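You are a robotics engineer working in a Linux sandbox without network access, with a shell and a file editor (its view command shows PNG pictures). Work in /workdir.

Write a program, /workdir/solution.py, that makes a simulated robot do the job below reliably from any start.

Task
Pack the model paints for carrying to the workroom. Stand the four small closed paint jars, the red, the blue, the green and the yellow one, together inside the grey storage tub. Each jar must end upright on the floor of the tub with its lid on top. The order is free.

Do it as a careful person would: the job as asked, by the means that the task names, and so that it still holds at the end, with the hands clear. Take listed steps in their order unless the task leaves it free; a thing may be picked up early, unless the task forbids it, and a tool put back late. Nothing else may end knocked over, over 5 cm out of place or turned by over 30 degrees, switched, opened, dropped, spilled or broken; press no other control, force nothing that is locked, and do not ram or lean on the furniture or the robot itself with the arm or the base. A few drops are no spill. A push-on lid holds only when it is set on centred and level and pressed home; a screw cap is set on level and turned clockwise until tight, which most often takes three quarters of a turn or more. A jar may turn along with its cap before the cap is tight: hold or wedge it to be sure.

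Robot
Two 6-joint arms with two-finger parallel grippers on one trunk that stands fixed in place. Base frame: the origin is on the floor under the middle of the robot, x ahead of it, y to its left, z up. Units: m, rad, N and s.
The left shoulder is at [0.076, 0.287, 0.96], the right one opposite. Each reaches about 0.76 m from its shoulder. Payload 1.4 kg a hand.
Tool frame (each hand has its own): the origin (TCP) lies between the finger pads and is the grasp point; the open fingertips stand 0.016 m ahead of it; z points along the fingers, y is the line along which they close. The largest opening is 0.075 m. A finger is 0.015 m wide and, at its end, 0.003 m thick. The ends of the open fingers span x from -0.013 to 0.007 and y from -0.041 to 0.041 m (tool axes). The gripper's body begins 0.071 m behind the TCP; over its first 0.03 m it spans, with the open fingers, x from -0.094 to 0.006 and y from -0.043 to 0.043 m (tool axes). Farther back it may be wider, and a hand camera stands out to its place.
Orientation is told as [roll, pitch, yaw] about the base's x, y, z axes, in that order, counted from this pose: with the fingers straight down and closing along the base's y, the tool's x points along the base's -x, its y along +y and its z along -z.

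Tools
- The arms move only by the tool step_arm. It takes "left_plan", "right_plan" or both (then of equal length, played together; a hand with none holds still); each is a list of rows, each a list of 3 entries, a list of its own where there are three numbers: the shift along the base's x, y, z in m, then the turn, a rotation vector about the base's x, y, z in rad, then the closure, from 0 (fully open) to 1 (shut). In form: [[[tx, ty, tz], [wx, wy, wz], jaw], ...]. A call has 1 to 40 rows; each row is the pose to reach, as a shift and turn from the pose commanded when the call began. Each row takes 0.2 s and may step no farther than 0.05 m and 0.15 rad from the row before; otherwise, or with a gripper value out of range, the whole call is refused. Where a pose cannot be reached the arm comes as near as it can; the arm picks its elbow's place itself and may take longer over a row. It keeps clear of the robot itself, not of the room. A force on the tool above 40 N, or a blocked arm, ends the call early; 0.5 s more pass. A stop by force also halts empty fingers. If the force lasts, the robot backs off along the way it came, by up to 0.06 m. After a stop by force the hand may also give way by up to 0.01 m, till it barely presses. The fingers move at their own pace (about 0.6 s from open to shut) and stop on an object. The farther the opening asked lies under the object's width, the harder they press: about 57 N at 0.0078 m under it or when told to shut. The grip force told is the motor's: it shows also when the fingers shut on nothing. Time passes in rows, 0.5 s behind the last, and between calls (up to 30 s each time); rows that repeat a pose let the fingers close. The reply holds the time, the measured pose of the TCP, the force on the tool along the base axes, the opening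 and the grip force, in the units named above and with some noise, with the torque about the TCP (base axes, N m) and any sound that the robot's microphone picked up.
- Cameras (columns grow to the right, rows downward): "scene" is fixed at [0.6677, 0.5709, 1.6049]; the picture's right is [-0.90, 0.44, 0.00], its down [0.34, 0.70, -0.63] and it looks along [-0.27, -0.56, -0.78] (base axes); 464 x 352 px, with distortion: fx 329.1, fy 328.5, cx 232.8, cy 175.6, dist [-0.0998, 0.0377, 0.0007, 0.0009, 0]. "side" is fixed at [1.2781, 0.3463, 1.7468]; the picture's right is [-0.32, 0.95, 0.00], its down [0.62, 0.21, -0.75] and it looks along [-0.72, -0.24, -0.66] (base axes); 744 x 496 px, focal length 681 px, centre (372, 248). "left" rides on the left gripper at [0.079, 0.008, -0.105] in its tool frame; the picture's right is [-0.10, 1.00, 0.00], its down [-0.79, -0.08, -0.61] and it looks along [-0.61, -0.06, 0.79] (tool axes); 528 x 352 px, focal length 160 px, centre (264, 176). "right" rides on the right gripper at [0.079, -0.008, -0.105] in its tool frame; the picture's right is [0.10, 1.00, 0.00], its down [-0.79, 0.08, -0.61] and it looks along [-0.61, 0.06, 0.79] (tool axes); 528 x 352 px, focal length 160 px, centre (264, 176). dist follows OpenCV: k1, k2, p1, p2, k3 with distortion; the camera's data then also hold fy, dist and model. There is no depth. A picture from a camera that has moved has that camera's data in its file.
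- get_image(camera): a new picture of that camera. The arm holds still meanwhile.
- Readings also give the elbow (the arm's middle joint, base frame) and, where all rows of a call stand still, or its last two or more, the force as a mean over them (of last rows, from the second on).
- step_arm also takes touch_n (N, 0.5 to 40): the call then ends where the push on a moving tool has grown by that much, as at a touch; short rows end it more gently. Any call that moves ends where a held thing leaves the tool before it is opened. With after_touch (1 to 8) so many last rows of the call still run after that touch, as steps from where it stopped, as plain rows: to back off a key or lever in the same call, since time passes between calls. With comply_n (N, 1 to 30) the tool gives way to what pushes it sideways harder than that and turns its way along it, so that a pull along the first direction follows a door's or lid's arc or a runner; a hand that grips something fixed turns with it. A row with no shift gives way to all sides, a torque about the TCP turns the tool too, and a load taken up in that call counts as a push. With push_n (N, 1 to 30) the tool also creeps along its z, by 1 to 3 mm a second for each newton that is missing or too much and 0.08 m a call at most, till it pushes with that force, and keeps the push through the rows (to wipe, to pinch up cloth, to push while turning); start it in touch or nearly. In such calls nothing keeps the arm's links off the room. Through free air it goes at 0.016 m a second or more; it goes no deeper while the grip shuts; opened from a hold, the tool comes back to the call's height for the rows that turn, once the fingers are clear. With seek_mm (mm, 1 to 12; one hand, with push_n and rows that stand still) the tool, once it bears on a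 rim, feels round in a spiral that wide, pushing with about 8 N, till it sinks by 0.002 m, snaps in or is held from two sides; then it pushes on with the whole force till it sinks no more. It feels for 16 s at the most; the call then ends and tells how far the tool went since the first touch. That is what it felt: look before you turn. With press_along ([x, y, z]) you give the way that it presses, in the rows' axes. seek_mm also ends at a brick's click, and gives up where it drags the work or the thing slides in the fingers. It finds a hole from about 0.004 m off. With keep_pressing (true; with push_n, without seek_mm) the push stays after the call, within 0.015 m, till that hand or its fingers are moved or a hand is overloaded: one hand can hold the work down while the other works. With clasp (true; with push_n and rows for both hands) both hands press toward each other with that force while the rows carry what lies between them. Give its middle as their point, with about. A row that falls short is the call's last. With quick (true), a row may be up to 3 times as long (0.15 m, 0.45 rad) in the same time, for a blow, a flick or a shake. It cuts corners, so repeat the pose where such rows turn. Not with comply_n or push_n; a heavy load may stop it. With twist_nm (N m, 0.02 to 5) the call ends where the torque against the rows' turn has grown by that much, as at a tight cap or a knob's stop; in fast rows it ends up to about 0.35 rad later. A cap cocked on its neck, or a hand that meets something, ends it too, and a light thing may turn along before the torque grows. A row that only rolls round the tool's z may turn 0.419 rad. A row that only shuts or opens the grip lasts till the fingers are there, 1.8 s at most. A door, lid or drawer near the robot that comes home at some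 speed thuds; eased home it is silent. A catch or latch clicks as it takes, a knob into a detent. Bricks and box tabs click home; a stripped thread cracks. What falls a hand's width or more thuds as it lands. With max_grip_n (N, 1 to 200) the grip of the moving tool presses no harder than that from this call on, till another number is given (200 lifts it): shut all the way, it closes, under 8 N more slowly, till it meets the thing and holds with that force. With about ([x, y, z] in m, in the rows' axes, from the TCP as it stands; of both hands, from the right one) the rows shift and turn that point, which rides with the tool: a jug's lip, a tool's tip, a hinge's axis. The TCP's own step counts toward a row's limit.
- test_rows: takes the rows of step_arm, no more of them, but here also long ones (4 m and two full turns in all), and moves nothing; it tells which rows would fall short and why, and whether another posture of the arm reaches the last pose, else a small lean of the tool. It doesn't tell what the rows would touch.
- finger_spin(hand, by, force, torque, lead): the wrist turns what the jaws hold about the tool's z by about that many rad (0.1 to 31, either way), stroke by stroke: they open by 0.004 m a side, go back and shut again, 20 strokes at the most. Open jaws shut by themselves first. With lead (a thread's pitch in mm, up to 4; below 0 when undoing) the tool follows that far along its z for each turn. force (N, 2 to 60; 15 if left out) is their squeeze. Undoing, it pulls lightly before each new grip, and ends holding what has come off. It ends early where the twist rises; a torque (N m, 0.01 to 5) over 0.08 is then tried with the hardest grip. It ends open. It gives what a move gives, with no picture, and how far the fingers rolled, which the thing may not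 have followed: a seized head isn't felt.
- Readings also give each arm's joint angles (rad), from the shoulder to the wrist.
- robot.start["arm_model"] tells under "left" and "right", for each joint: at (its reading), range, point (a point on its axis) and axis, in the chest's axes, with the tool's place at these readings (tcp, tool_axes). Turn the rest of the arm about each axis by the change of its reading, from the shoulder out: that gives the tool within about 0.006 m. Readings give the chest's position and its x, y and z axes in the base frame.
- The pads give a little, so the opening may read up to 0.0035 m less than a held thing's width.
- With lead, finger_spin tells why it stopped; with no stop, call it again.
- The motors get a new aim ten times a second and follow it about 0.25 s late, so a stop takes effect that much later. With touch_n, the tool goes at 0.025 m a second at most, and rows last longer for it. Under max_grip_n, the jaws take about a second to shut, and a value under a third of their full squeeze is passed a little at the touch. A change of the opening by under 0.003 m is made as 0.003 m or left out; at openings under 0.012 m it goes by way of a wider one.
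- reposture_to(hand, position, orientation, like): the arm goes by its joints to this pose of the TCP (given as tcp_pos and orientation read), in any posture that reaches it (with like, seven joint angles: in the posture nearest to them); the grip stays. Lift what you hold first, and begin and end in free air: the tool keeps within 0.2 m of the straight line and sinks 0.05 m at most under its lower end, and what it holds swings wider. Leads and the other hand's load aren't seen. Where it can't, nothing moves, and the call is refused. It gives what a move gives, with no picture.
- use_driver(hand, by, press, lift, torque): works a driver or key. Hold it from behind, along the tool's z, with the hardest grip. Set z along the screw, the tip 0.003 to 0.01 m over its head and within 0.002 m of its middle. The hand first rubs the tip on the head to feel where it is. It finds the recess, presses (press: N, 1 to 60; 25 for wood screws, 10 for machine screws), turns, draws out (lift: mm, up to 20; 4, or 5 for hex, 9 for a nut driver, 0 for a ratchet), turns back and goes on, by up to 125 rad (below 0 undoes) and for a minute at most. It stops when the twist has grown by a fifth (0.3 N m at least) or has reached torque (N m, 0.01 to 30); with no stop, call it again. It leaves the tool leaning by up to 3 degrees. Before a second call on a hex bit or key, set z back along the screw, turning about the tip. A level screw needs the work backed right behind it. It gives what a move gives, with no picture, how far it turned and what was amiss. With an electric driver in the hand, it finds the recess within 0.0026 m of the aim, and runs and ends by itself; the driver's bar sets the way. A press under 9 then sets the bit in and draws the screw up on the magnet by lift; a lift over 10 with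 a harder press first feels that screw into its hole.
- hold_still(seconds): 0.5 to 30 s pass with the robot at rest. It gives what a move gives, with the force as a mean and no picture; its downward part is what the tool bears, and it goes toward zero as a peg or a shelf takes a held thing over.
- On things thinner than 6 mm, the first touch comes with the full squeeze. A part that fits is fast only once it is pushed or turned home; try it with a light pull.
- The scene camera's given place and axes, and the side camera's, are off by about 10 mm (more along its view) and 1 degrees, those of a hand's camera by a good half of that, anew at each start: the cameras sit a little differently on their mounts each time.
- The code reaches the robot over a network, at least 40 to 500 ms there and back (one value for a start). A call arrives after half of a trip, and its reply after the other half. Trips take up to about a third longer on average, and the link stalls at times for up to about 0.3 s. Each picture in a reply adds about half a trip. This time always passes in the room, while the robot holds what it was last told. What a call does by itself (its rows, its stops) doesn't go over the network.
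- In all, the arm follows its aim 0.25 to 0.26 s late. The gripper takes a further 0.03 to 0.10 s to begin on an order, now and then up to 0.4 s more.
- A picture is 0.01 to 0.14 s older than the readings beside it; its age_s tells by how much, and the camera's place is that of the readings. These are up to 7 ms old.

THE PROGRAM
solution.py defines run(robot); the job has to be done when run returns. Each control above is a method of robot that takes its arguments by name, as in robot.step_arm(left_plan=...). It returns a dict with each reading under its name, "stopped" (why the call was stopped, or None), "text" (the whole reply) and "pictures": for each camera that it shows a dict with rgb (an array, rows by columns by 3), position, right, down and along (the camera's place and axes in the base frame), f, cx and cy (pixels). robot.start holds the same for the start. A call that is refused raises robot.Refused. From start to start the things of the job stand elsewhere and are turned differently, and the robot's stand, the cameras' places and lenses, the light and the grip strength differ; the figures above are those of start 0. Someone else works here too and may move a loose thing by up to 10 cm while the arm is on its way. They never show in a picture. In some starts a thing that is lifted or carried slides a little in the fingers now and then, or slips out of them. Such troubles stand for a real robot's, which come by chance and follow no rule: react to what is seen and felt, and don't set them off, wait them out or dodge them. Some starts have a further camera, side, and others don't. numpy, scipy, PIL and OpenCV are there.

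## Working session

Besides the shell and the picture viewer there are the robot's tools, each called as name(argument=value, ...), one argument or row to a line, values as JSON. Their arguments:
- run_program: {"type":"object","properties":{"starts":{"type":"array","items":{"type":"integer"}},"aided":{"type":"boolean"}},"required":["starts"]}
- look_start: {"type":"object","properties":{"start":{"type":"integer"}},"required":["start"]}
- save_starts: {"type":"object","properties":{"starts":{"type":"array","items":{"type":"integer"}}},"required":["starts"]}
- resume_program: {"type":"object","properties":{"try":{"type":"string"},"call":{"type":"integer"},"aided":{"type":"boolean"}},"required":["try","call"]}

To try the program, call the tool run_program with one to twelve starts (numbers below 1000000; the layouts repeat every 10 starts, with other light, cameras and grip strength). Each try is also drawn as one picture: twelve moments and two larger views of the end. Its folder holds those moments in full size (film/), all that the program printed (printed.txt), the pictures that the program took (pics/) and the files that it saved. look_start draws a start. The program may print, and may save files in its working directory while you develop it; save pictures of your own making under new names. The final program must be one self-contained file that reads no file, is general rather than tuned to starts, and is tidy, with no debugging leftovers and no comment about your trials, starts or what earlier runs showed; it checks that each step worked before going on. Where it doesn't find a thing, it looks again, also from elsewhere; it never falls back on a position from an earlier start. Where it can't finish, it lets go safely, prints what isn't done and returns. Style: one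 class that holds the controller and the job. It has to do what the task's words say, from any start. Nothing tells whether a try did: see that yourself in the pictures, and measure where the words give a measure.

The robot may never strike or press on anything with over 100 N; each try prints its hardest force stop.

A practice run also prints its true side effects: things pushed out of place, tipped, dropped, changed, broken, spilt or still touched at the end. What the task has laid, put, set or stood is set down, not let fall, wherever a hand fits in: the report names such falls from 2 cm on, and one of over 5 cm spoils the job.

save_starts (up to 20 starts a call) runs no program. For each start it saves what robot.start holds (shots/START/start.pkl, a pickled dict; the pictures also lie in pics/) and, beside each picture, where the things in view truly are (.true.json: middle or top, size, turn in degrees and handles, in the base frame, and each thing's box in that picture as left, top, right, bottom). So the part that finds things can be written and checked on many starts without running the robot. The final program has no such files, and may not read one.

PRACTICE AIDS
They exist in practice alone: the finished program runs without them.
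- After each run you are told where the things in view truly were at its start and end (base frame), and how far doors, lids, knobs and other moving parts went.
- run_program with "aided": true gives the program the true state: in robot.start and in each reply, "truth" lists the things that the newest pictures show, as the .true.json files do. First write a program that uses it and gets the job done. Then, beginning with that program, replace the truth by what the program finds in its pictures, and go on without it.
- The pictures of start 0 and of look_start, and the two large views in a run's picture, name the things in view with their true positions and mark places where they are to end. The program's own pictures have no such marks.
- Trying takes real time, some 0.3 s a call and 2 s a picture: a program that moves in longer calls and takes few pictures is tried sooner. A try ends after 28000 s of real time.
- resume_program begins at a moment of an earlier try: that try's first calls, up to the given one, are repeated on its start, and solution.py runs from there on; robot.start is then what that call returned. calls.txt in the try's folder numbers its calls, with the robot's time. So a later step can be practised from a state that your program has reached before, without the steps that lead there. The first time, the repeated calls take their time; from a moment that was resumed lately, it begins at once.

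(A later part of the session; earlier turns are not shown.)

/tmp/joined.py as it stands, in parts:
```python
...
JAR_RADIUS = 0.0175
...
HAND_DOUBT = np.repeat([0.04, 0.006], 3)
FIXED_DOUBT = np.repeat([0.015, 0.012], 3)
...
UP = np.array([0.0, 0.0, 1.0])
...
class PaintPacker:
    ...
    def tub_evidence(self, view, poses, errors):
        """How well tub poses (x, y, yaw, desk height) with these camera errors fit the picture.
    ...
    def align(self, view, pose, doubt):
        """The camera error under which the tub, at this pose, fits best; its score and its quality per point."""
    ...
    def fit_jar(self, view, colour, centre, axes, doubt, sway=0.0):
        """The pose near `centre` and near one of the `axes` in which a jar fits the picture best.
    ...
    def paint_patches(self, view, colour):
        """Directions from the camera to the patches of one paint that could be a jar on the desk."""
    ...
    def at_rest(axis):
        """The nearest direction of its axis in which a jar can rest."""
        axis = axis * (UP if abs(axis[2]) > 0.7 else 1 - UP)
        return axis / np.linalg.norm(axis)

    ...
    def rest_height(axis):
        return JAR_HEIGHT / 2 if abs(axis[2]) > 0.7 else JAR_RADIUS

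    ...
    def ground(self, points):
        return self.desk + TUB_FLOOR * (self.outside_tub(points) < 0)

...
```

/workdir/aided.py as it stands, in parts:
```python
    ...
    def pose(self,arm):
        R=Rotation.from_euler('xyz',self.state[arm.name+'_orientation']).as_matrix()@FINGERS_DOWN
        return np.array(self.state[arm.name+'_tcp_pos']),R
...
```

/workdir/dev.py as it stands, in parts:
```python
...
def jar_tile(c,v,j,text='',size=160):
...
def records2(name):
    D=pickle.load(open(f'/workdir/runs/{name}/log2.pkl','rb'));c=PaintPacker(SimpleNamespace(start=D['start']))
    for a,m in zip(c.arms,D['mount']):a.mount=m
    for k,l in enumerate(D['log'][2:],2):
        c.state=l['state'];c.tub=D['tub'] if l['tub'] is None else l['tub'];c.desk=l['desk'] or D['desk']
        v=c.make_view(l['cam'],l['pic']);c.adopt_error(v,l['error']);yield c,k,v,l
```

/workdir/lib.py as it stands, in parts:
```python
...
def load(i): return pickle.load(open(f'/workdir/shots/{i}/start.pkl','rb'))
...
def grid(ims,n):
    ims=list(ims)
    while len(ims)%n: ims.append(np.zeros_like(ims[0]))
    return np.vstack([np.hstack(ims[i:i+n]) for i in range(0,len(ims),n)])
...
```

View /workdir/view/z.png

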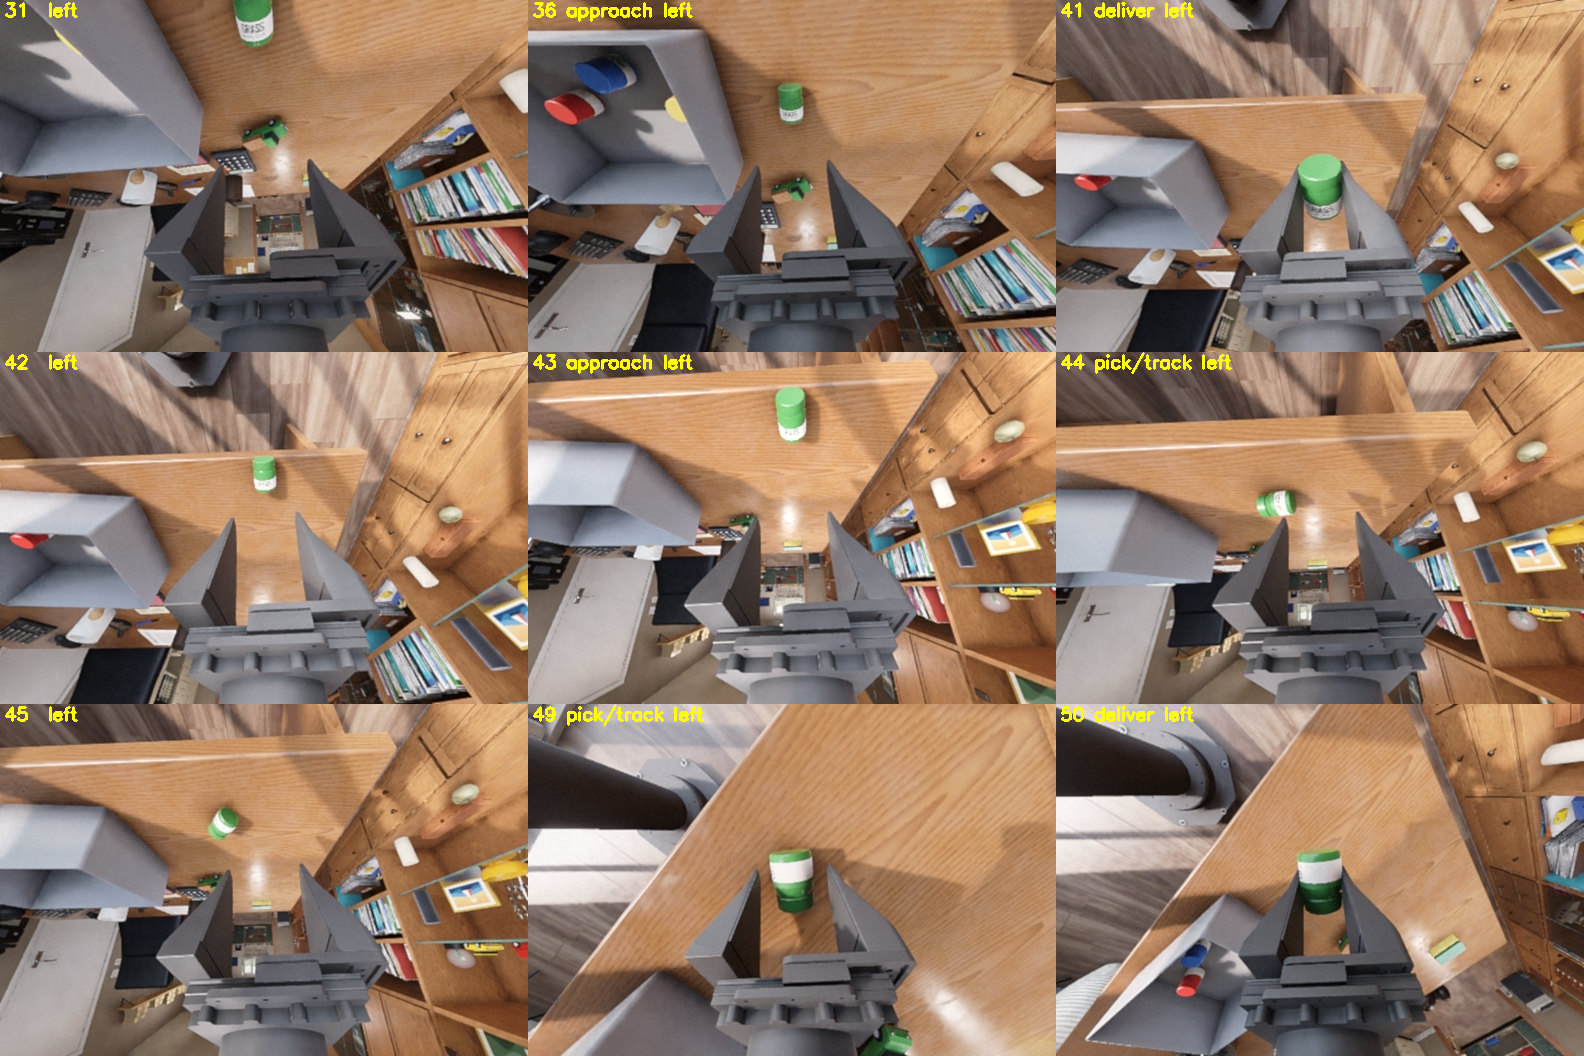

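```bash
cd /workdir && export OMP_NUM_THREADS=1 OPENBLAS_NUM_THREADS=1 && cat > e26.py <<'E'
from dev import *
ims=[]
for c,k,v,l in records2('007_start33'):
    if k not in (31,36,42,43,45): continue
    o,rays=c.paint_patches(v,'green')
    ray=rays[0];doubt=np.array([.015,.015,.002])
    def fit_at(ray,height,axes,sway=0.):
        place=o+ray*(c.desk+height-o[2])/ray[2]
        return c.fit_jar(v,'green',np.r_[place[:2],c.ground(place)+c.rest_height(axes[0])],axes,doubt,sway)
    up=fit_at(ray,.037,[UP]);h=np.radians(np.arange(0,360,12))
    ly=fit_at(ray,JAR_RADIUS,np.c_[np.cos(h),np.sin(h),0*h],.08)
    F=[up]+[c.fit_jar(v,'green',ly.centre,w*c.at_rest(ly.axis),doubt,.08) for w in(1,-1)]
    for f in F: ims.append(jar_tile(c,v,f,'%d v%.0f m%.2f l%.2f\n%s'%(k,f.value,f.match,f.label,f.axis.round(1)),200))
cv2.imwrite('view/z.png',grid(ims,6))
E
python e26.py
```

```text
(no output)
```

View /workdir/view/z.png

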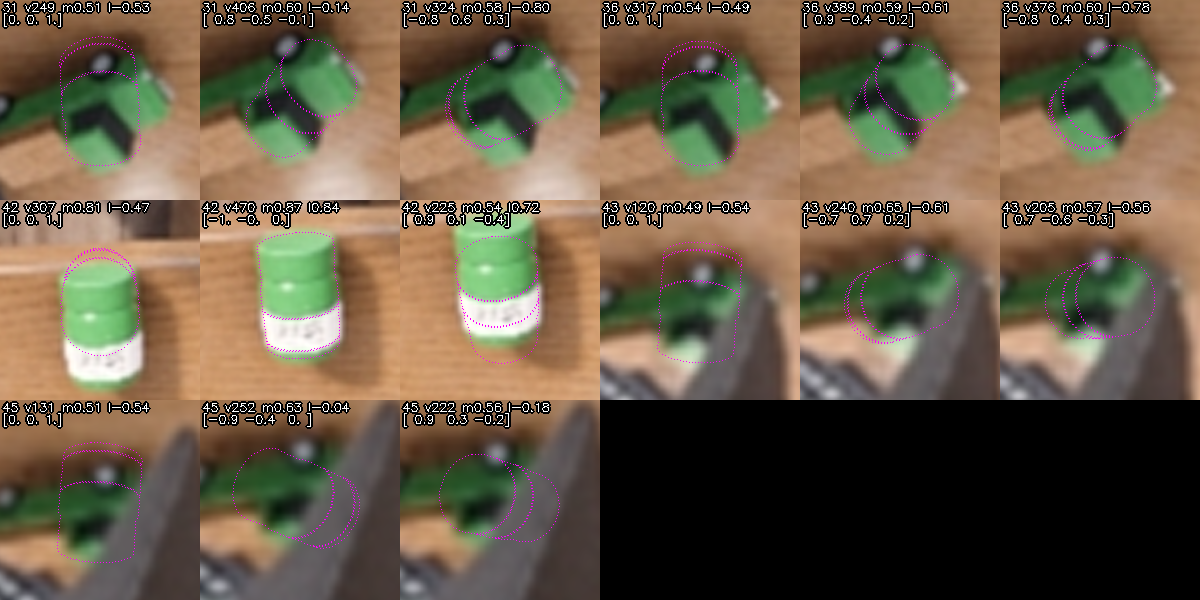

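```bash
cd /workdir && grep -h -A3 '"storage tub"' shots/3/pics/*scene*.true.json | head -5 | cut -c1-600; python - <<'E'
import json,glob
for f in glob.glob('/workdir/shots/3/pics/*scene*.true.json'):
    T=json.load(open(f));T=T if isinstance(T,list) else T.get('things',T)
    print([t for t in T if 'tub' in t['name']])
E
awk '$1>=20 && $1<=110' runs/007_start3/out.txt | grep -v " z 0\." | grep -v " pic " | cut -c1-170
```

```text
{"time_s": 0.0, "things": [{"name": "paint pot", "centre": [0.483, -0.383, 0.78], "size": [0.035, 0.035, 0.049], "yaw": -32.0, "tilt": 0, "foot_top_z": [0.756, 0.805], "box": [98, 229, 117, 254]}, {"name": "tub", "top": [0.514, -0.084, 0.76], "size": [0.294, 0.214], "yaw": -95.0}, {"name": "paint pot", "centre": [0.461, -0.283, 0.78], "size": [0.035, 0.035, 0.049], "yaw": -178.0, "tilt": 0, "foot_top_z": [0.756, 0.805], "box": [143, 223, 160, 249]}, {"name": "paint pot", "centre": [0.558, 0.17, 0.78], "size": [0.035, 0.035, 0.049], "yaw": 75.0, "tilt": 0, "foot_top_z": [0.756, 0.805], "box": [
[{'name': 'tub', 'top': [0.514, -0.084, 0.76], 'size': [0.294, 0.214], 'yaw': -95.0}, {'name': 'storage tub', 'centre': [0.514, -0.084, 0.811], 'size': [0.3, 0.22, 0.11], 'yaw': -95.0, 'tilt': 0, 'foot_top_z': [0.756, 0.866], 'box': [151, 188, 313, 306]}]
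  26.3  move right [ 0.48  -0.38   0.928] [-0.449 -0.087  0.   ] => True n1 miss [-2.2  0.6  4.3] F[-11.4, 2.5, -3.0] gap 0.0599
  26.3  anchor right 0.700 => 0.818 [-1.2 -0.9  3.6] [-6.  0. -1.]
  26.3  locate red [right] => True [ 0.477 -0.382  0.778] [[0.0, 0.0, 1.0], True]
  26.3 /approach => True
  26.3 pick <red right [ 0.48  -0.38   0.778] [-26.  -5.   0.]->[ 0.475 -0.148  0.791] [35. -5.  0.] c0.4>
  30.0  move right [ 0.477 -0.382  0.847] [-0.455 -0.087  0.   ] 0.012 0.005 => True n1 miss [3.4 0.5 2.1] F[-9.9, 2.7, 0.4] gap 0.0599
  30.0   fit_jar  => red[ 0.482 -0.384  0.75 ] ax[0. 0. 1.] m0.00 s1.00 l-0.57
  30.0   fit_jar  => red[ 0.457 -0.434  0.775] ax[0. 0. 1.] m0.00 s0.95 l-0.41
  30.0  track right red => False [-1.2 -0.9  3.6] [-6.  0. -1.]
  30.0 /pick => False
  33.5 move right [ 0.481 -0.381  0.928] [-0.455 -0.081  0.005] => True n2 miss [ 0.5 -0.6  0.1] F[9.1, -2.1, 0.7] gap 0.0599
  33.5 anchor right 0.700 => 0.811 [-1.5 -0.5  3.1] [-3.  1. -2.]
  33.5 locate red [right] => True [ 0.416 -0.443  0.778] [[0.0, 0.0, 1.0], True]
  33.5 next_plan [red blue green yellow] => <red right [ 0.416 -0.443  0.778] [-22.  -5.   0.]->[ 0.475 -0.148  0.791] [35. -5.  0.] c0.3>
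  33.5 approach <red right [ 0.416 -0.443  0.778] [-22.  -5.   0.]->[ 0.475 -0.148  0.791] [35. -5.  0.] c0.3>
  38.4  move right [ 0.416 -0.443  0.928] [-0.384 -0.087  0.   ] => True n1 miss [1.7 1.  1.7] F[9.7, -4.3, 2.1] gap 0.0599
  38.4  anchor right 0.700 => 0.771 [-1.4 -1.   3. ] [-1.  3. -3.]
  38.4  locate red [right] => True [ 0.416 -0.443  0.778] [[0.0, 0.0, 1.0], True]
  38.4 /approach => True
  38.4 pick <red right [ 0.416 -0.443  0.778] [-22.  -5.   0.]->[ 0.475 -0.148  0.791] [35. -5.  0.] c0.3>
  43.5  move right [ 0.416 -0.443  0.847] [-0.381 -0.087  0.   ] 0.012 0.005 => True n2 miss [-2.   0.2 -1.2] F[-7.6, 3.3, -0.2] gap 0.0599
  43.5   fit_jar  => red[ 0.415 -0.442  0.781] ax[0. 0. 1.] m0.89 s1.00 l0.54
  43.5   fit_jar  => red[ 0.415 -0.442  0.778] ax[0. 0. 1.] m0.90 s1.00 l0.53
  43.5  track right red => True [-1.4 -1.   3. ] [-1.  3. -6.]
  49.2  move right [ 0.415 -0.442  0.824] [-0.381 -0.087  0.   ] 0.012 0.002 => True n5 miss [-0.5  0.4 -1.2] F[-3.6, 2.1, -2.0] gap 0.0599
  49.2   fit_jar  => red[ 0.415 -0.442  0.777] ax[0. 0. 1.] m0.89 s1.00 l0.56
  49.2   fit_jar  => red[ 0.415 -0.442  0.778] ax[0. 0. 1.] m0.89 s1.00 l0.56
  49.2  track right red => True [-1.4 -1.   3. ] [-1.  3. -5.]
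  52.4  move right [ 0.415 -0.442  0.787] [-0.381 -0.087  0.   ] 0.012 0.002 => True n2 miss [-0.7  0.1 -1.7] F[2.3, 0.2, -0.3] gap 0.0599
  52.4   fit_jar  => red[ 0.416 -0.442  0.776] ax[0. 0. 1.] m0.85 s1.00 l0.62
  52.4   fit_jar  => red[ 0.416 -0.442  0.778] ax[0. 0. 1.] m0.84 s1.00 l0.62
  52.4  track right red => True [-1.4 -1.   3. ] [-1.  3. -4.]
  54.9  set_gap right 0.000 => True
  54.9 /pick => True
  54.9 deliver <red right [ 0.416 -0.443  0.778] [-22.  -5.   0.]->[ 0.475 -0.148  0.791] [35. -5.  0.] c0.3>
  58.2  move right [ 0.414 -0.442  0.928] [-0.381 -0.087  0.   ] => True n2 miss [1.1 0.8 2.6] F[0.3, 0.5, -1.9] gap 0.0339
  58.2   fit_jar  => red[ 0.417 -0.442  0.923] ax[-0.04  0.02  1.  ] m0.87 s0.99 l0.60
  58.2  check_load right => True [-2. -0.  8.] [ 0.106  0.    -0.994]
  61.9  move right [ 0.475 -0.148  0.928] [ 0.613 -0.087  0.   ] 0.025 => True n1 miss [-1.8  0.7  6.7] F[2.8, 0.9, 0.9] gap 0.0339
  61.9  anchor right 0.700 => 1.086 [-1.4 -1.7  3.3] [ 3.  3. -3.]
  61.9   fit_jar  => red[ 0.48  -0.145  0.928] ax[-0.21 -0.07  0.98] m0.88 s0.99 l-0.01
  61.9  check_load right => True [-2.  0.  8.] [ 0.138  0.    -0.99 ]
  61.9  choose_spot <red right [ 0.416 -0.443  0.778] [-22.  -5.   0.]->[ 0.475 -0.148  0.791] [35. -5.  0.] c0.3> => 0.000
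  61.9  set_down [ 0.475 -0.148  0.791] [ 0.613 -0.087  0.   ]
  65.3   move right [ 0.475 -0.148  0.84 ] [ 0.613 -0.087  0.   ] 0.018 0.004 => True n1 miss [1.5 0.6 0.7] F[5.1, 2.8, 0.1] gap 0.0339
  66.8   move right [ 0.475 -0.148  0.798] [ 0.613 -0.087  0.   ] 0.012 0.050 => True n1 miss [1.5 0.7 2.6] F[2.3, 1.3, 1.8] gap 0.0339
  75.3   set_gap right 0.054 => True
  78.9   move right [ 0.476 -0.147  0.928] [ 0.613 -0.087  0.   ] => True n2 miss [-2.8 -1.2 -2.7] F[-0.2, 0.1, -1.4] gap 0.0538
  78.9  /set_down => True
  78.9 /deliver => True
  78.9 anchor right 0.700 => 1.149 [-0.9 -2.3  3.5] [ 3.  3. -4.]
  78.9 locate red [right] => True [ 0.48  -0.145  0.782] [[0.0, 0.0, 1.0], True]
  78.9 next_plan [blue green yellow] => <blue right [ 0.459 -0.28   0.778] [-77. -10.   0.]->[ 0.451 -0.057  0.791] [-13. -10.   0.] c1.7>
  78.9 approach <blue right [ 0.459 -0.28   0.778] [-77. -10.   0.]->[ 0.451 -0.057  0.791] [-13. -10.   0.] c1.7>
  86.6  move right [ 0.459 -0.28   0.928] [-1.347 -0.175  0.   ] => True n1 miss [2.4 0.7 3.7] F[6.3, 0.1, 1.4] gap 0.0608
  86.6  anchor right 0.700 => 0.838 [ 0.6 -1.   4.2] [-3.  1. -7.]
  86.6  locate blue [right] => True [ 0.461 -0.276  0.778] [[0.0, 0.0, 1.0], True]
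  86.6 /approach => True
  86.6 pick <blue right [ 0.459 -0.28   0.778] [-77. -10.   0.]->[ 0.451 -0.057  0.791] [-13. -10.   0.] c1.7>
  90.8  move right [ 0.461 -0.276  0.847] [-1.338 -0.175  0.   ] 0.012 0.005 => True n2 miss [-2.5  1.  -1.9] F[-1.2, -0.3, -0.6] gap 0.0608
  90.8   fit_jar  => blue[ 0.46  -0.278  0.777] ax[0. 0. 1.] m0.90 s1.00 l0.40
  90.8   fit_jar  => blue[ 0.46  -0.278  0.778] ax[0. 0. 1.] m0.90 s1.00 l0.41
  90.8  track right blue => True [ 0.6 -1.   4.2] [-3.  1. -6.]
  93.5  move right [ 0.46  -0.278  0.824] [-1.338 -0.175  0.   ] 0.012 0.002 => True n2 miss [ 1.2  0.5 -0.7] F[3.1, 1.3, 0.9] gap 0.0608
  93.5   fit_jar  => blue[ 0.461 -0.281  0.776] ax[0. 0. 1.] m0.89 s1.00 l0.47
  93.5   fit_jar  => blue[ 0.461 -0.281  0.778] ax[0. 0. 1.] m0.89 s1.00 l0.46
  93.5  track right blue => True [ 0.6 -1.   4.2] [-3.  1. -4.]
  96.6  move right [ 0.461 -0.281  0.787] [-1.338 -0.175  0.   ] 0.012 0.002 => True n2 miss [-1.2 -0.7 -0.1] F[-1.9, 0.9, 1.5] gap 0.0608
  96.6   fit_jar  => blue[ 0.461 -0.284  0.776] ax[0. 0. 1.] m0.89 s1.00 l0.56
  96.6   fit_jar  => blue[ 0.461 -0.284  0.778] ax[0. 0. 1.] m0.89 s1.00 l0.54
  96.6  track right blue => True [ 0.6 -1.   4.2] [-3.  1. -2.]
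 100.1  move right [ 0.461 -0.284  0.787] [-1.338 -0.175  0.   ] 0.012 0.002 => True n3 miss [-0.8 -0.4 -1.8] F[-3.3, 0.8, -0.3] gap 0.0608
 102.3  set_gap right 0.000 => True
 102.3 /pick => True
 102.3 deliver <blue right [ 0.459 -0.28   0.778] [-77. -10.   0.]->[ 0.451 -0.057  0.791] [-13. -10.   0.] c1.7>
 105.7  move right [ 0.461 -0.284  0.928] [-1.338 -0.175  0.   ] => True n2 miss [ 0.9 -0.3  1.4] F[1.1, 0.3, -1.4] gap 0.0339
 105.7   fit_jar  => blue[ 0.462 -0.283  0.921] ax[-0.   -0.01  1.  ] m0.88 s0.99 l0.62
 105.7  check_load right => True [-0.  0.  9.] [ 0.16   0.    -0.987]
```

```bash
cd /workdir && cat > stats.py <<'E'
import re,sys,glob,numpy as np
np.set_printoptions(precision=2,suppress=True,linewidth=200)
Q={};blind=[]
for f in sorted(sum([glob.glob(f'runs/{p}_*/out.txt') for p in sys.argv[1:]],[])):
    L=open(f).read().split('\n');ctx='';s=[]
    for i,l in enumerate(L):
        w=l.split()
        if len(w)<2: continue
        if w[1] in('approach','deliver','look_around','inspect'): ctx=w[1]
        if w[1] in('/approach','/deliver','/look_around','/inspect'): ctx='after'
        if w[1]=='anchor': Q.setdefault(ctx+('' if w[2] in('left','right') else w[2]),[]).append(float(w[5]))
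        if w[1]=='pick': s=[];p=l
        if w[1]=='track': s.append(float(re.search(r' s(\S+) l',L[i-1]).group(1)))
        if w[1]=='/pick' and s and min(s)<.6: print(f.split('/')[1],p[:70],s,w[-1])
for k,v in Q.items(): print(k,len(v),np.sort(v)[:8],np.median(v))
E
python stats.py 006 007
```

```text
Traceback (most recent call last):
  File "/workdir/stats.py", line 11, in <module>
    if w[1]=='anchor': Q.setdefault(ctx+('' if w[2] in('left','right') else w[2]),[]).append(float(w[5]))
                                                                                             ~~~~~^^^^^^
ValueError: could not convert string to float: '['
```

```bash
cd /workdir && sed -i "s/append(float(w\[5\]))/append(float(w[w.index('=>')+1]))/" stats.py && python stats.py 006 007; awk '$1>=105' runs/007_start3/out.txt | grep  " move \|anchor\|next_plan" | cut -c1-150 | head -60
```

```text
006_start24  112.2 pick <blue right [ 0.589 -0.182  0.769] [-87.  -5.   5.]->[ 0.5 [0.56, 0.26, 0.0] True
006_start29  135.0 pick <blue right [ 0.5   -0.224  0.776] [-85. -10.   0.]->[ 0.4 [0.9, 0.79, 0.0] True
006_start29  221.5 pick <blue right [ 0.502 -0.225  0.776] [-85. -10.   0.]->[ 0.4 [0.98, 0.82, 0.21] True
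006_start34   67.8 pick <blue right [ 0.587 -0.186  0.775] [-88.  -5.   5.]->[ 0.5 [0.62, 0.29, 0.0] True
006_start34  156.7 pick <yellow left [0.504 0.184 0.775] [90. -5.  0.]->[0.552 0.1 [0.76, 0.55, 0.0] True
007_start22  130.0 pick <red right [ 0.459 -0.404  0.774] [-15.   0.   0.]->[ 0.50 [0.53] False
007_start26  113.8 pick <yellow left [0.448 0.175 0.782] [ 87. -10.   0.]->[0.315  [0.99, 0.91, 0.41] True
007_start33  214.4 pick <green left [0.364 0.321 0.776] [ 4. 30.  0.]->[ 0.566 -0. [0.35] False
look_aroundscene 36 [0.5  0.51 0.58 0.58 0.61 0.61 0.61 0.62] 0.672
look_around 72 [0.7  0.71 0.73 0.73 0.74 0.74 0.74 0.74] 0.81
look_aroundside 36 [0.57 0.58 0.68 0.7  0.71 0.71 0.71 0.71] 0.8285
approach 73 [0.   0.   0.   0.02 0.22 0.34 0.35 0.35] 0.8
after 104 [0.   0.35 0.41 0.68 0.7  0.71 0.74 0.78] 0.8875
deliver 29 [0.71 0.71 0.72 0.77 0.8  0.8  0.82 0.84] 0.877
inspect 1 [0.84] 0.836
 105.7  move right [ 0.461 -0.284  0.928] [-1.338 -0.175  0.   ] => True n2 miss [ 0.9 -0.3  1.4] F[1.1, 0.3, -1.4] gap 0.0339
 110.4  move right [ 0.451 -0.057  0.928] [-0.23  -0.175  0.   ] 0.025 => True n2 miss [ 2.7 -1.2 -0.6] F[3.0, 1.5, 0.6] gap 0.0339
 110.4  anchor right 0.700 => 1.028 [-1.4 -2.3  3.2] [ 2. -1. -5.]
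 113.5   move right [ 0.451 -0.057  0.837] [-0.23  -0.122  0.   ] 0.018 0.004 => True n1 miss [0.9 0.2 1.8] F[-0.8, -1.0, 1.5] gap 0.0339
 115.1   move right [ 0.451 -0.057  0.795] [-0.23  -0.122  0.   ] 0.012 0.050 => True n1 miss [-1.2 -0.3 -2.2] F[-10.6, -5.2, -0.1] gap 0.0339
 126.0   move right [ 0.45  -0.058  0.928] [-0.23  -0.122  0.   ] => True n1 miss [ 0.2  0.1 -6.7] F[-3.7, -2.1, -1.1] gap 0.0538
 126.0 anchor right 0.700 => 1.046 [-1.  -2.3  3.3] [ 3. -1. -6.]
 126.0 next_plan [green yellow] => <yellow left [0.37  0.318 0.778] [3. 0. 0.]->[0.492 0.026 0.791] [-92.   0.   6.] c2.4>
 130.8  move right [ 0.35  -0.34   0.948] [-0.    0.35  0.  ] => True n1 miss [-0.4  2.9  3.6] F[4.5, -0.3, 2.4] gap 0.0538
 132.2  move right [ 0.35 -0.34  1.04] [-0.    0.35  0.  ] => True n1 miss [-1.6  1.2  0.2] F[-3.7, 0.3, -4.2] gap 0.075
 133.8  move left [0.37  0.318 0.928] [0.057 0.    0.   ] => True n1 miss [-0.1 -0.1  1.1] F[-1.5, 0.4, 0.6] gap 0.0608
 133.8  anchor left 0.700 => 0.730 [-1.7 -1.9  4.6] [ 2.  3. -2.]
 138.1  move left [0.372 0.319 0.847] [0.061 0.    0.   ] 0.012 0.005 => True n2 miss [ 1.   0.7 -0.7] F[0.8, 0.7, 1.2] gap 0.0608
 139.8  move left [0.37  0.318 0.824] [0.061 0.    0.   ] 0.012 0.002 => True n1 miss [-1.1  0.2  0.4] F[-1.4, 1.4, 1.2] gap 0.0608
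 142.0  move left [0.37  0.318 0.787] [0.061 0.    0.   ] 0.012 0.002 => True n1 miss [-0.  -0.4  0.4] F[-1.2, 0.7, 2.4] gap 0.0608
 145.6  move left [0.37  0.318 0.787] [0.061 0.    0.   ] 0.012 0.002 => True n3 miss [-0.5 -0.7 -1.5] F[-1.3, 1.0, -0.2] gap 0.0608
 150.2  move left [0.371 0.318 0.928] [0.061 0.    0.   ] => True n1 miss [-0.5  0.1 -6.1] F[0.0, 0.0, -2.7] gap 0.0339
 155.8  move left [0.492 0.026 0.928] [-1.612  0.     0.105] 0.025 => True n2 miss [ 2.  -1.3 -6.8] F[11.2, -7.1, 1.8] gap 0.0339
 155.8  anchor left 0.700 => 0.874 [-2.   0.8  4.8] [-5.  6. -6.]
 161.9   move left [0.492 0.026 0.846] [-1.612  0.     0.105] 0.018 0.004 => True n4 miss [ 0.2  0.6 -2.3] F[6.4, -3.8, -0.7] gap 0.0339
 163.4   move left [0.492 0.026 0.804] [-1.612  0.     0.105] 0.012 0.050 => True n1 miss [ 1.  -1.8 13.1] F[-4.8, 3.5, -0.1] gap 0.0339
 180.3   move left [0.495 0.024 0.928] [-1.612  0.     0.105] => True n2 miss [-0.7  0.6 -2. ] F[10.4, -8.8, 2.1] gap 0.054
 180.3 anchor left 0.700 => 0.878 [-2.4  0.9  4.6] [-5.  7. -5.]
 180.3 next_plan [green] => <green left [0.56  0.172 0.778] [-4. 30.  0.]->[ 0.531 -0.083  0.791] [-54.  35.   0.] c4.8>
 185.5  move left [0.56  0.172 0.928] [-0.077  0.524  0.   ] => True n1 miss [-1.4 -4.9  1.8] F[9.9, -4.0, 1.2] gap 0.061
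 185.5  anchor left 0.700 => 0.861 [-3.8  0.6  3.6] [-6.  3. -1.]
 190.3  move left [0.554 0.175 0.847] [-0.074  0.524  0.   ] 0.012 0.005 => True n2 miss [-0.6  0.3 -0.4] F[-1.6, 0.3, 0.2] gap 0.061
 192.1  move left [0.553 0.173 0.824] [-0.074  0.524  0.   ] 0.012 0.002 => True n1 miss [0.6 1.3 0.9] F[-0.3, -0.3, 1.5] gap 0.061
 194.2  move left [0.553 0.172 0.787] [-0.074  0.524  0.   ] 0.012 0.002 => True n1 miss [ 0.4  1.2 -0.1] F[-3.9, 0.9, 2.3] gap 0.061
 196.9  move left [0.547 0.173 0.787] [-0.074  0.524  0.   ] 0.012 0.002 => True n2 miss [ 0.   0.1 -1.3] F[7.5, -3.0, -2.5] gap 0.061
 201.5  move left [0.547 0.173 0.928] [-0.074  0.524  0.   ] => True n1 miss [ 0.7  0.3 -4.8] F[4.2, -0.5, -2.9] gap 0.0339
 206.4  move left [ 0.531 -0.083  0.929] [-0.944  0.611  0.   ] 0.025 => True n2 miss [-1.3 -0.5 -5. ] F[-11.1, 7.3, -3.5] gap 0.0339
 206.4  anchor left 0.700 => 0.712 [-2.7  2.1  3.4] [-5.  6. -5.]
 209.5   move left [ 0.531 -0.083  0.842] [-0.944  0.611  0.   ] 0.018 0.004 => True n1 miss [-0.2  0.3  1.6] F[-5.8, 5.2, -0.4] gap 0.0339
 211.1   move left [ 0.531 -0.083  0.8  ] [-0.944  0.611  0.   ] 0.012 0.050 => True n1 miss [ 1.2 -1.4  3.8] F[-4.7, 4.4, 1.0] gap 0.0339
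 223.0   move left [ 0.535 -0.086  0.928] [-0.944  0.611  0.   ] => True n2 miss [-1.7 -0.1 -3.8] F[-0.9, 0.8, -2.4] gap 0.0538
 223.0 anchor left 0.700 => 0.843 [-2.5  3.   3. ] [-4.  6. -5.]
 227.9  move left [0.35  0.34  0.948] [0.   0.35 0.  ] => True n1 miss [ 3.5 -1.1  9.4] F[3.3, -1.3, -0.1] gap 0.0538
 229.3  move left [0.35 0.34 1.04] [0.   0.35 0.  ] => True n1 miss [-4.7 -0.1 -0.3] F[-3.0, -2.2, -3.4] gap 0.0748
 229.3  anchor scene 0.700 => 0.505 [-0.7  0.1  0.1] [-2. -8. 12.]
 229.3  anchor right 0.700 => 0.863 [-1.5 -1.1  3.1] [ 1.  0. -6.]
 229.3  anchor left 0.700 => 0.711 [-3.7 -0.6  3.7] [1. 3. 0.]
 229.3  anchor side 0.700 => 0.817 [-0.3  0.4  0.1] [ 2.  4. -4.]
```

```bash
cd /workdir && awk '$1>=147 && $1<=181' runs/007_start3/out.txt | cut -c1-170; awk '$1>=206 && $1<=223' runs/007_start3/out.txt | cut -c1-170
```

```text
 147.8  set_gap left 0.000 => True
 147.8 /pick => True
 147.8 deliver <yellow left [0.37  0.318 0.778] [3. 0. 0.]->[0.492 0.026 0.791] [-92.   0.   6.] c2.4>
 150.2  move left [0.371 0.318 0.928] [0.061 0.    0.   ] => True n1 miss [-0.5  0.1 -6.1] F[0.0, 0.0, -2.7] gap 0.0339
 150.2  pic 27 left
 150.2   fit_jar  => yellow[0.37  0.318 0.914] ax[-0.02 -0.01  1.  ] m0.88 s0.99 l0.65
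 150.2  check_load left => True [ 0. -0.  8.] [ 0.03 -0.   -1.  ]
 155.8  move left [0.492 0.026 0.928] [-1.612  0.     0.105] 0.025 => True n2 miss [ 2.  -1.3 -6.8] F[11.2, -7.1, 1.8] gap 0.0339
 155.8  pic 28 left
 155.8  anchor left 0.700 => 0.874 [-2.   0.8  4.8] [-5.  6. -6.]
 155.8   fit_jar  => yellow[0.488 0.026 0.905] ax[-0.18  0.15  0.97] m0.88 s0.99 l-0.02
 155.8  check_load left => True [-1. -0. 14.] [ 0.051  0.    -0.999]
 155.8  choose_spot <yellow left [0.37  0.318 0.778] [3. 0. 0.]->[0.492 0.026 0.791] [-92.   0.   6.] c2.4> => 0.000
 155.8  set_down [0.492 0.026 0.791] [-1.612  0.     0.105]
 161.9   move left [0.492 0.026 0.846] [-1.612  0.     0.105] 0.018 0.004 => True n4 miss [ 0.2  0.6 -2.3] F[6.4, -3.8, -0.7] gap 0.0339
 163.4   move left [0.492 0.026 0.804] [-1.612  0.     0.105] 0.012 0.050 => True n1 miss [ 1.  -1.8 13.1] F[-4.8, 3.5, -0.1] gap 0.0339
 164.6   z 0.8139 F[-4.6, 4.5, -0.6]
 165.8   z 0.8084 F[4.5, -3.6, 0.4]
 167.0   z 0.8058 F[0.0, 1.1, 0.0]
 168.2   z 0.8025 F[0.3, -0.1, 0.3]
 169.4   z 0.7981 F[-2.4, 2.1, 0.8]
 170.6   z 0.7936 F[-8.6, 7.0, 1.2]
 171.8   z 0.7933 F[1.1, -0.5, 3.0]
 173.0   z 0.7930 F[-1.4, 0.3, 4.2]
 174.2   z 0.7930 F[7.4, -7.7, 6.4]
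 175.2   z 0.7933 F[5.5, -5.3, 2.3]
 176.6   set_gap left 0.054 => True
 180.3   move left [0.495 0.024 0.928] [-1.612  0.     0.105] => True n2 miss [-0.7  0.6 -2. ] F[10.4, -8.8, 2.1] gap 0.054
 180.3  /set_down => True
 180.3 /deliver => True
 180.3 pic 29 left
 180.3 anchor left 0.700 => 0.878 [-2.4  0.9  4.6] [-5.  7. -5.]
 180.3 locate yellow [left] => True [0.497 0.022 0.782] [[0.0, 0.0, 1.0], True]
 180.3 next_plan [green] => <green left [0.56  0.172 0.778] [-4. 30.  0.]->[ 0.531 -0.083  0.791] [-54.  35.   0.] c4.8>
 180.3 approach <green left [0.56  0.172 0.778] [-4. 30.  0.]->[ 0.531 -0.083  0.791] [-54.  35.   0.] c4.8>
 206.4  move left [ 0.531 -0.083  0.929] [-0.944  0.611  0.   ] 0.025 => True n2 miss [-1.3 -0.5 -5. ] F[-11.1, 7.3, -3.5] gap 0.0339
 206.4  pic 35 left
 206.4  anchor left 0.700 => 0.712 [-2.7  2.1  3.4] [-5.  6. -5.]
 206.4   fit_jar  => green[ 0.534 -0.085  0.915] ax[-0.13  0.12  0.98] m0.87 s0.97 l-0.01
 206.4  check_load left => True [ 2. -0. 11.] [-0.5   -0.    -0.866]
 206.4  choose_spot <green left [0.56  0.172 0.778] [-4. 30.  0.]->[ 0.531 -0.083  0.791] [-54.  35.   0.] c4.8> => 0.000
 206.4  set_down [ 0.531 -0.083  0.791] [-0.944  0.611  0.   ]
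 209.5   move left [ 0.531 -0.083  0.842] [-0.944  0.611  0.   ] 0.018 0.004 => True n1 miss [-0.2  0.3  1.6] F[-5.8, 5.2, -0.4] gap 0.0339
 211.1   move left [ 0.531 -0.083  0.8  ] [-0.944  0.611  0.   ] 0.012 0.050 => True n1 miss [ 1.2 -1.4  3.8] F[-4.7, 4.4, 1.0] gap 0.0339
 212.3   z 0.8005 F[0.1, 1.4, 0.8]
 213.4   z 0.7970 F[0.1, 1.1, 1.3]
 214.6   z 0.7957 F[-3.5, 3.2, 1.6]
 215.8   z 0.7956 F[-2.2, 2.6, 2.2]
 217.0   z 0.7953 F[-2.0, 1.4, 2.8]
 218.0   z 0.7955 F[-7.7, 6.3, 1.2]
 219.4   set_gap left 0.054 => True
 223.0   move left [ 0.535 -0.086  0.928] [-0.944  0.611  0.   ] => True n2 miss [-1.7 -0.1 -3.8] F[-0.9, 0.8, -2.4] gap 0.0538
 223.0  /set_down => True
 223.0 /deliver => True
 223.0 pic 36 left
 223.0 anchor left 0.700 => 0.843 [-2.5  3.   3. ] [-4.  6. -5.]
 223.0 locate green [left] => True [ 0.544 -0.092  0.782] [[0.0, 0.0, 1.0], True]
 223.0 look_around 
```

```bash
cd /workdir && for d in runs/00[67]_*; do [ -f $d/out.txt ] && echo "$d: $(grep 'check_load\| deliver' $d/out.txt | sed -E 's/.*deliver <([a-z]).*/|\1/; s/.*=> True \[([^]]*)\].*/(\1)/' | tr -d '\n' | tr -s ' ' | sed 's/\. -\?0\. /,/g; s/\.//g')"; done; ls shots/*/pics/*side.png | wc -l; ls shots | wc -l
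```

```text
runs/006_start22: ( 1,6)(1,5)( 4,9)( 2,15)(1,4)( 2,5)(-2,6)(-2,30)(-3,33)
runs/006_start24: ( 7,6)( 8,8)(8,5)(7,7)( 0,11)(2,8)(-1,25)( 6,6)
runs/006_start25: (-0,10)( 1,14)(-0,7)(-0,7)(-0,9)( 0,7)(-2,11)(-1,10)
runs/006_start27: (0,9)(1,8)(-1,8)(-1,4)( 0,6)( 1,5)(2,7)(1,9)(1,8)(-0,9)
runs/006_start28: (-1,7)(3,2)( 2,7)( 3,7)( 0,10)( 1,8)(0,6)( 1,6)
runs/006_start29: (-1,1)(0,6)(0,5)(1,6)(14,26)(12,30)(-0,8)( 0,14)
runs/006_start30: (-0,8)(-2,11)( 3,9)( 5,7)(-2,9)(-2,13)(5,7)(5,5)
runs/006_start34: (-1,11)(1,9)(-2,13)(-3,11)( 5,3)( 5,3)( 3,6)( 3,5)
runs/007_start21: |r(2,8)(2,8)|b(-2,4)(-3,5)|y(-3,7)(-0,5)|g( 1,7)( 1,7)
runs/007_start22: |g(-1,10)( 1,9)|y(-1,8)(-2,9)|r(0,7)(1,7)|b( 4,12)( 8,16)
runs/007_start26: |b(-1,9)(-1,10)|r(1,5)(3,4)|y(-10,15)(-7,12)|g(-3,6)(-2,4)
runs/007_start27: |y(-1,6)(-1,8)|g( 0,8)( 2,5)|r(3,7)(2,9)|b(-2,5)(-2,6)
runs/007_start29: |r(-0,10)(1,9)|b( 2,11)( 1,11)|g(-3,5)(-2,4)|y|y(-1,5)(0,7)
runs/007_start3: |r(-2,8)(-2,8)|b(-0,9)(1,6)|y( 0,8)(-1,14)|g( 3,10)( 2,11)
runs/007_start33: |r(-3,7)(-2,12)|b( 1,9)( 1,10)|y(-1,8)(-6,16)|g|g(-6,-3)(-7,-2)|g( 4,4)( 6,1)
20
20
```

```bash
cd /workdir && export OMP_NUM_THREADS=1 OPENBLAS_NUM_THREADS=1 && cat > e27.py <<'E'
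from dev import *
R=[]
for f in sorted(glob.glob('runs/00[67]_*/log2.pkl')):
    try:
      for c,k,v,l in records2(f.split('/')[1]):
        if v.arm is None or l['tag'] not in('approach','','inspect'): continue
        e,n=c.tub_evidence(v,np.r_[c.tub,c.desk][None],v.error[None]);R.append((n[0],e[0]/max(n[0],25),f.split('/')[1],k))
    except Exception as x: print(f,x)
R.sort(key=lambda r:r[1])
for r in R[:25]: print('%.0f %.2f %s %d'%r)
print(np.percentile([r[0] for r in R],[10,25,50,75]))
E
python e27.py
```

```text
10 -0.15 007_start29 20
0 0.00 006_start22 27
0 0.00 006_start22 32
0 0.00 006_start22 33
0 0.00 006_start25 20
0 0.00 007_start22 13
10 0.04 006_start28 20
14 0.31 006_start29 16
14 0.35 006_start29 12
14 0.35 006_start29 6
15 0.39 007_start29 6
16 0.41 006_start29 11
12 0.42 007_start22 23
19 0.52 006_start24 6
16 0.56 007_start21 6
17 0.60 007_start27 20
17 0.61 006_start27 32
18 0.61 007_start22 30
19 0.64 007_start27 6
66 0.65 006_start24 13
18 0.65 006_start22 13
59 0.68 007_start33 42
59 0.68 007_start33 43
57 0.69 007_start33 20
73 0.71 006_start24 27
[17.  25.  36.  49.5]
```

```bash
cd /workdir && export OMP_NUM_THREADS=1 OPENBLAS_NUM_THREADS=1 && cat > e28.py <<'E'
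from dev import *
rng=np.random.default_rng(1);R={}
for f in sorted(glob.glob('runs/007_*/log2.pkl')):
    prev={}
    for c,k,v,l in records2(f.split('/')[1]):
        fin=v.error.copy();p=prev.get(v.name);prev[v.name]=fin
        if p is None or l['tag'] not in('approach','','look_around') : continue
        d=.7*(HAND_DOUBT if v.arm else FIXED_DOUBT)
        for s in(0,.03,.06):
            a=rng.uniform(0,6.3);pose=np.r_[c.tub+[s*np.cos(a),s*np.sin(a),rng.normal()*s*2],c.desk];v.error=p
            n=c.tub_evidence(v,pose[None],p[None])[1][0]
            if n<30: continue
            e,val,q=c.align(v,pose,d);R.setdefault((l['tag']+('' if v.arm else v.name),s),[]).append((q,np.linalg.norm((e-p)/d)))
np.set_printoptions(precision=2,suppress=True)
for k in sorted(R): r=np.array(R[k]);print(k,len(r),np.percentile(r[:,0],[0,10,50,90,100]),np.percentile(r[:,1],[0,10,50,90,100]))
E
time python e28.py
```

```text
('', 0) 28 [0.68 0.8  0.86 1.05 1.17] [0.18 0.21 0.58 0.84 1.18]
('', 0.03) 27 [-0.02  0.17  0.57  0.88  1.04] [1.29 2.14 3.94 5.33 6.68]
('', 0.06) 28 [-0.36 -0.22  0.12  0.38  0.5 ] [0.33 1.08 2.43 4.61 6.06]
('approach', 0) 17 [0.68 0.7  0.8  0.85 0.86] [0.6  0.69 1.28 1.94 3.37]
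('approach', 0.03) 19 [0.31 0.41 0.7  0.83 0.89] [1.54 2.39 3.48 4.88 6.23]
('approach', 0.06) 14 [-0.09 -0.04  0.29  0.41  0.55] [1.27 1.43 2.25 4.03 5.73]
('look_around', 0) 16 [0.71 0.74 0.79 0.88 0.9 ] [0.58 0.88 1.26 2.55 3.02]
('look_around', 0.03) 16 [0.45 0.49 0.65 0.85 0.86] [2.14 2.66 3.61 5.18 5.63]
('look_around', 0.06) 16 [0.15 0.25 0.38 0.49 0.62] [1.54 1.75 3.28 4.75 6.35]
('look_aroundscene', 0) 8 [0.51 0.56 0.64 0.74 0.85] [0.18 0.28 0.42 0.68 0.75]
('look_aroundscene', 0.03) 8 [0.37 0.39 0.55 0.71 0.85] [2.16 2.16 2.6  3.71 3.83]
('look_aroundscene', 0.06) 8 [0.03 0.24 0.51 0.58 0.6 ] [2.27 3.02 4.42 4.87 4.89]
('look_aroundside', 0) 8 [0.7  0.71 0.82 0.92 1.06] [0.07 0.09 0.2  0.31 0.34]
('look_aroundside', 0.03) 8 [0.38 0.46 0.68 0.78 0.8 ] [2.47 2.56 3.33 4.37 4.47]
('look_aroundside', 0.06) 8 [0.12 0.15 0.38 0.65 0.71] [1.84 2.38 4.81 5.24 5.37]
real	1m2.027s
user	1m1.627s
sys	0m0.380s
```

```bash
cd /workdir && cat e25.py
```

```text
# planner dry run with a fallen jar
from dev import *
from multiprocessing import Pool
import resource
mode=sys.argv[1]
def go(n):
    rng=np.random.default_rng(n);c=PaintPacker(SimpleNamespace(start=load(n%10)));T=pickle.load(open('/tmp/lay.pkl','rb'))[n%10]
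    c.desk=.756;c.tub=tub_of(T)
    for col,t in jars_of(T).items(): c.note_jar(col,np.array(t['centre']),UP,True);c.homes[col]=np.array(t['centre'][:2])
    col=list(COLOURS)[rng.integers(4)];h=rng.uniform(0,7);ax={'desk':np.array([np.cos(h),np.sin(h),0]),'tub':np.array([np.cos(h),np.sin(h),0]),'lid':-UP,'move':UP}[mode]
    while 1:
        a=rng.uniform(0,7);p=c.jars[col].centre+rng.uniform(.04,.1 if mode=='move' else .06)*np.array([np.cos(a),np.sin(a),0]) if mode!='tub' else np.r_[c.tub[:2]+rng.uniform(-.15,.15,2),0]
        d=c.outside_tub(np.array([p+.02*ax,p-.02*ax]))
        if (d.max()<-.021 if mode=='tub' else d.min()>(.028 if mode=='move' else .018)) and p[0]>.36 and min(np.linalg.norm((p-j.centre)[:2]) for j in c.others([c.jars[col]]))>.05: break
    c.note_jar(col,p,ax,True);out='%d %s %s h%d:'%(n,col[0],p[:2].round(2),np.degrees(c.wrap(h)));t=time.time();mx=0;k=0
    for it in range(9):
        W=[j for j in c.jars.values() if not c.packed(j)]
        if not W: break
        pl=c.next_plan(W)
        if pl is None: break
        held=c.as_held(pl.jar.axis@c.attitude(*pl.angles),pl.width);mx=max(mx,pl.cost);k+=1
        if pl.jar.colour==col or pl.cost>8: out+=' %s%s%s%s(%d>%d c%.0f)'%(pl.jar.colour[0],'T' if c.outside_tub(pl.spot)<0 else 'D','' if pl.upright else '_','E' if pl.width>.04 else '',np.degrees(pl.angles[1]).round(),np.degrees(pl.spot_angles[1]).round(),pl.cost)
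        c.detours_made[pl.jar.colour]+=c.outside_tub(pl.spot)>0;c.note_jar(pl.jar.colour,pl.spot,c.attitude(*pl.spot_angles)@held,True)
    return out+(' FAIL' if W else ''),time.time()-t,resource.getrusage(0).ru_maxrss//1000,mx,k,bool(W)
if not os.path.exists('/tmp/lay.pkl'):
    lay={}
    for f in LOGS: lay[int(f.split('start')[1].split('/')[0])%10]=pickle.load(open(f,'rb'))[0][2]['truth']
    pickle.dump(lay,open('/tmp/lay.pkl','wb'));sys.exit()
with Pool(2) as p:R=p.map(go,range(int(sys.argv[2])),1)
print('\n'.join(r[0] for r in R if r[5] or r[3]>float(sys.argv[3])));print('time',np.mean([r[1]/r[4] for r in R]),'MB',max(r[2] for r in R),'fails',sum(r[5] for r in R))
```

```bash
cd /workdir && export OMP_NUM_THREADS=1 OPENBLAS_NUM_THREADS=1 && sed -i "s/^mode=sys.argv\[1\]/mode=sys.argv[1];GRIP_HEIGHT=float(os.environ.get('GH',GRIP_HEIGHT));import dev;dev.GRIP_HEIGHT=GRIP_HEIGHT/" e25.py && echo "print([round(r[3],1) for r in R],[r[4] for r in R])" >> e25.py && for g in 0.034 0.030 0.027; do GH=$g python e25.py move 10 99 | sed 's/np.float64//g'; done
```

```text
time 1.245138019323349 MB 143 fails 0
[(1.9), (1.7), (3.1), (4.6), (7.3), (1.0), (1.4), (1.6), (2.0), (2.8)] [4, 4, 4, 4, 4, 4, 4, 4, 4, 4]

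time 1.2575179636478424 MB 144 fails 0
[(3.2), (2.8), (3.0), (4.3), (6.7), (1.1), (1.7), (1.9), (2.3), (2.6)] [4, 4, 4, 4, 4, 4, 4, 4, 4, 4]

time 1.2076010286808014 MB 143 fails 0
[(3.8), (3.0), (3.5), (3.9), (7.2), (1.3), (3.7), (2.0), (3.9), (4.1)] [4, 4, 4, 4, 4, 4, 4, 4, 4, 4]
```

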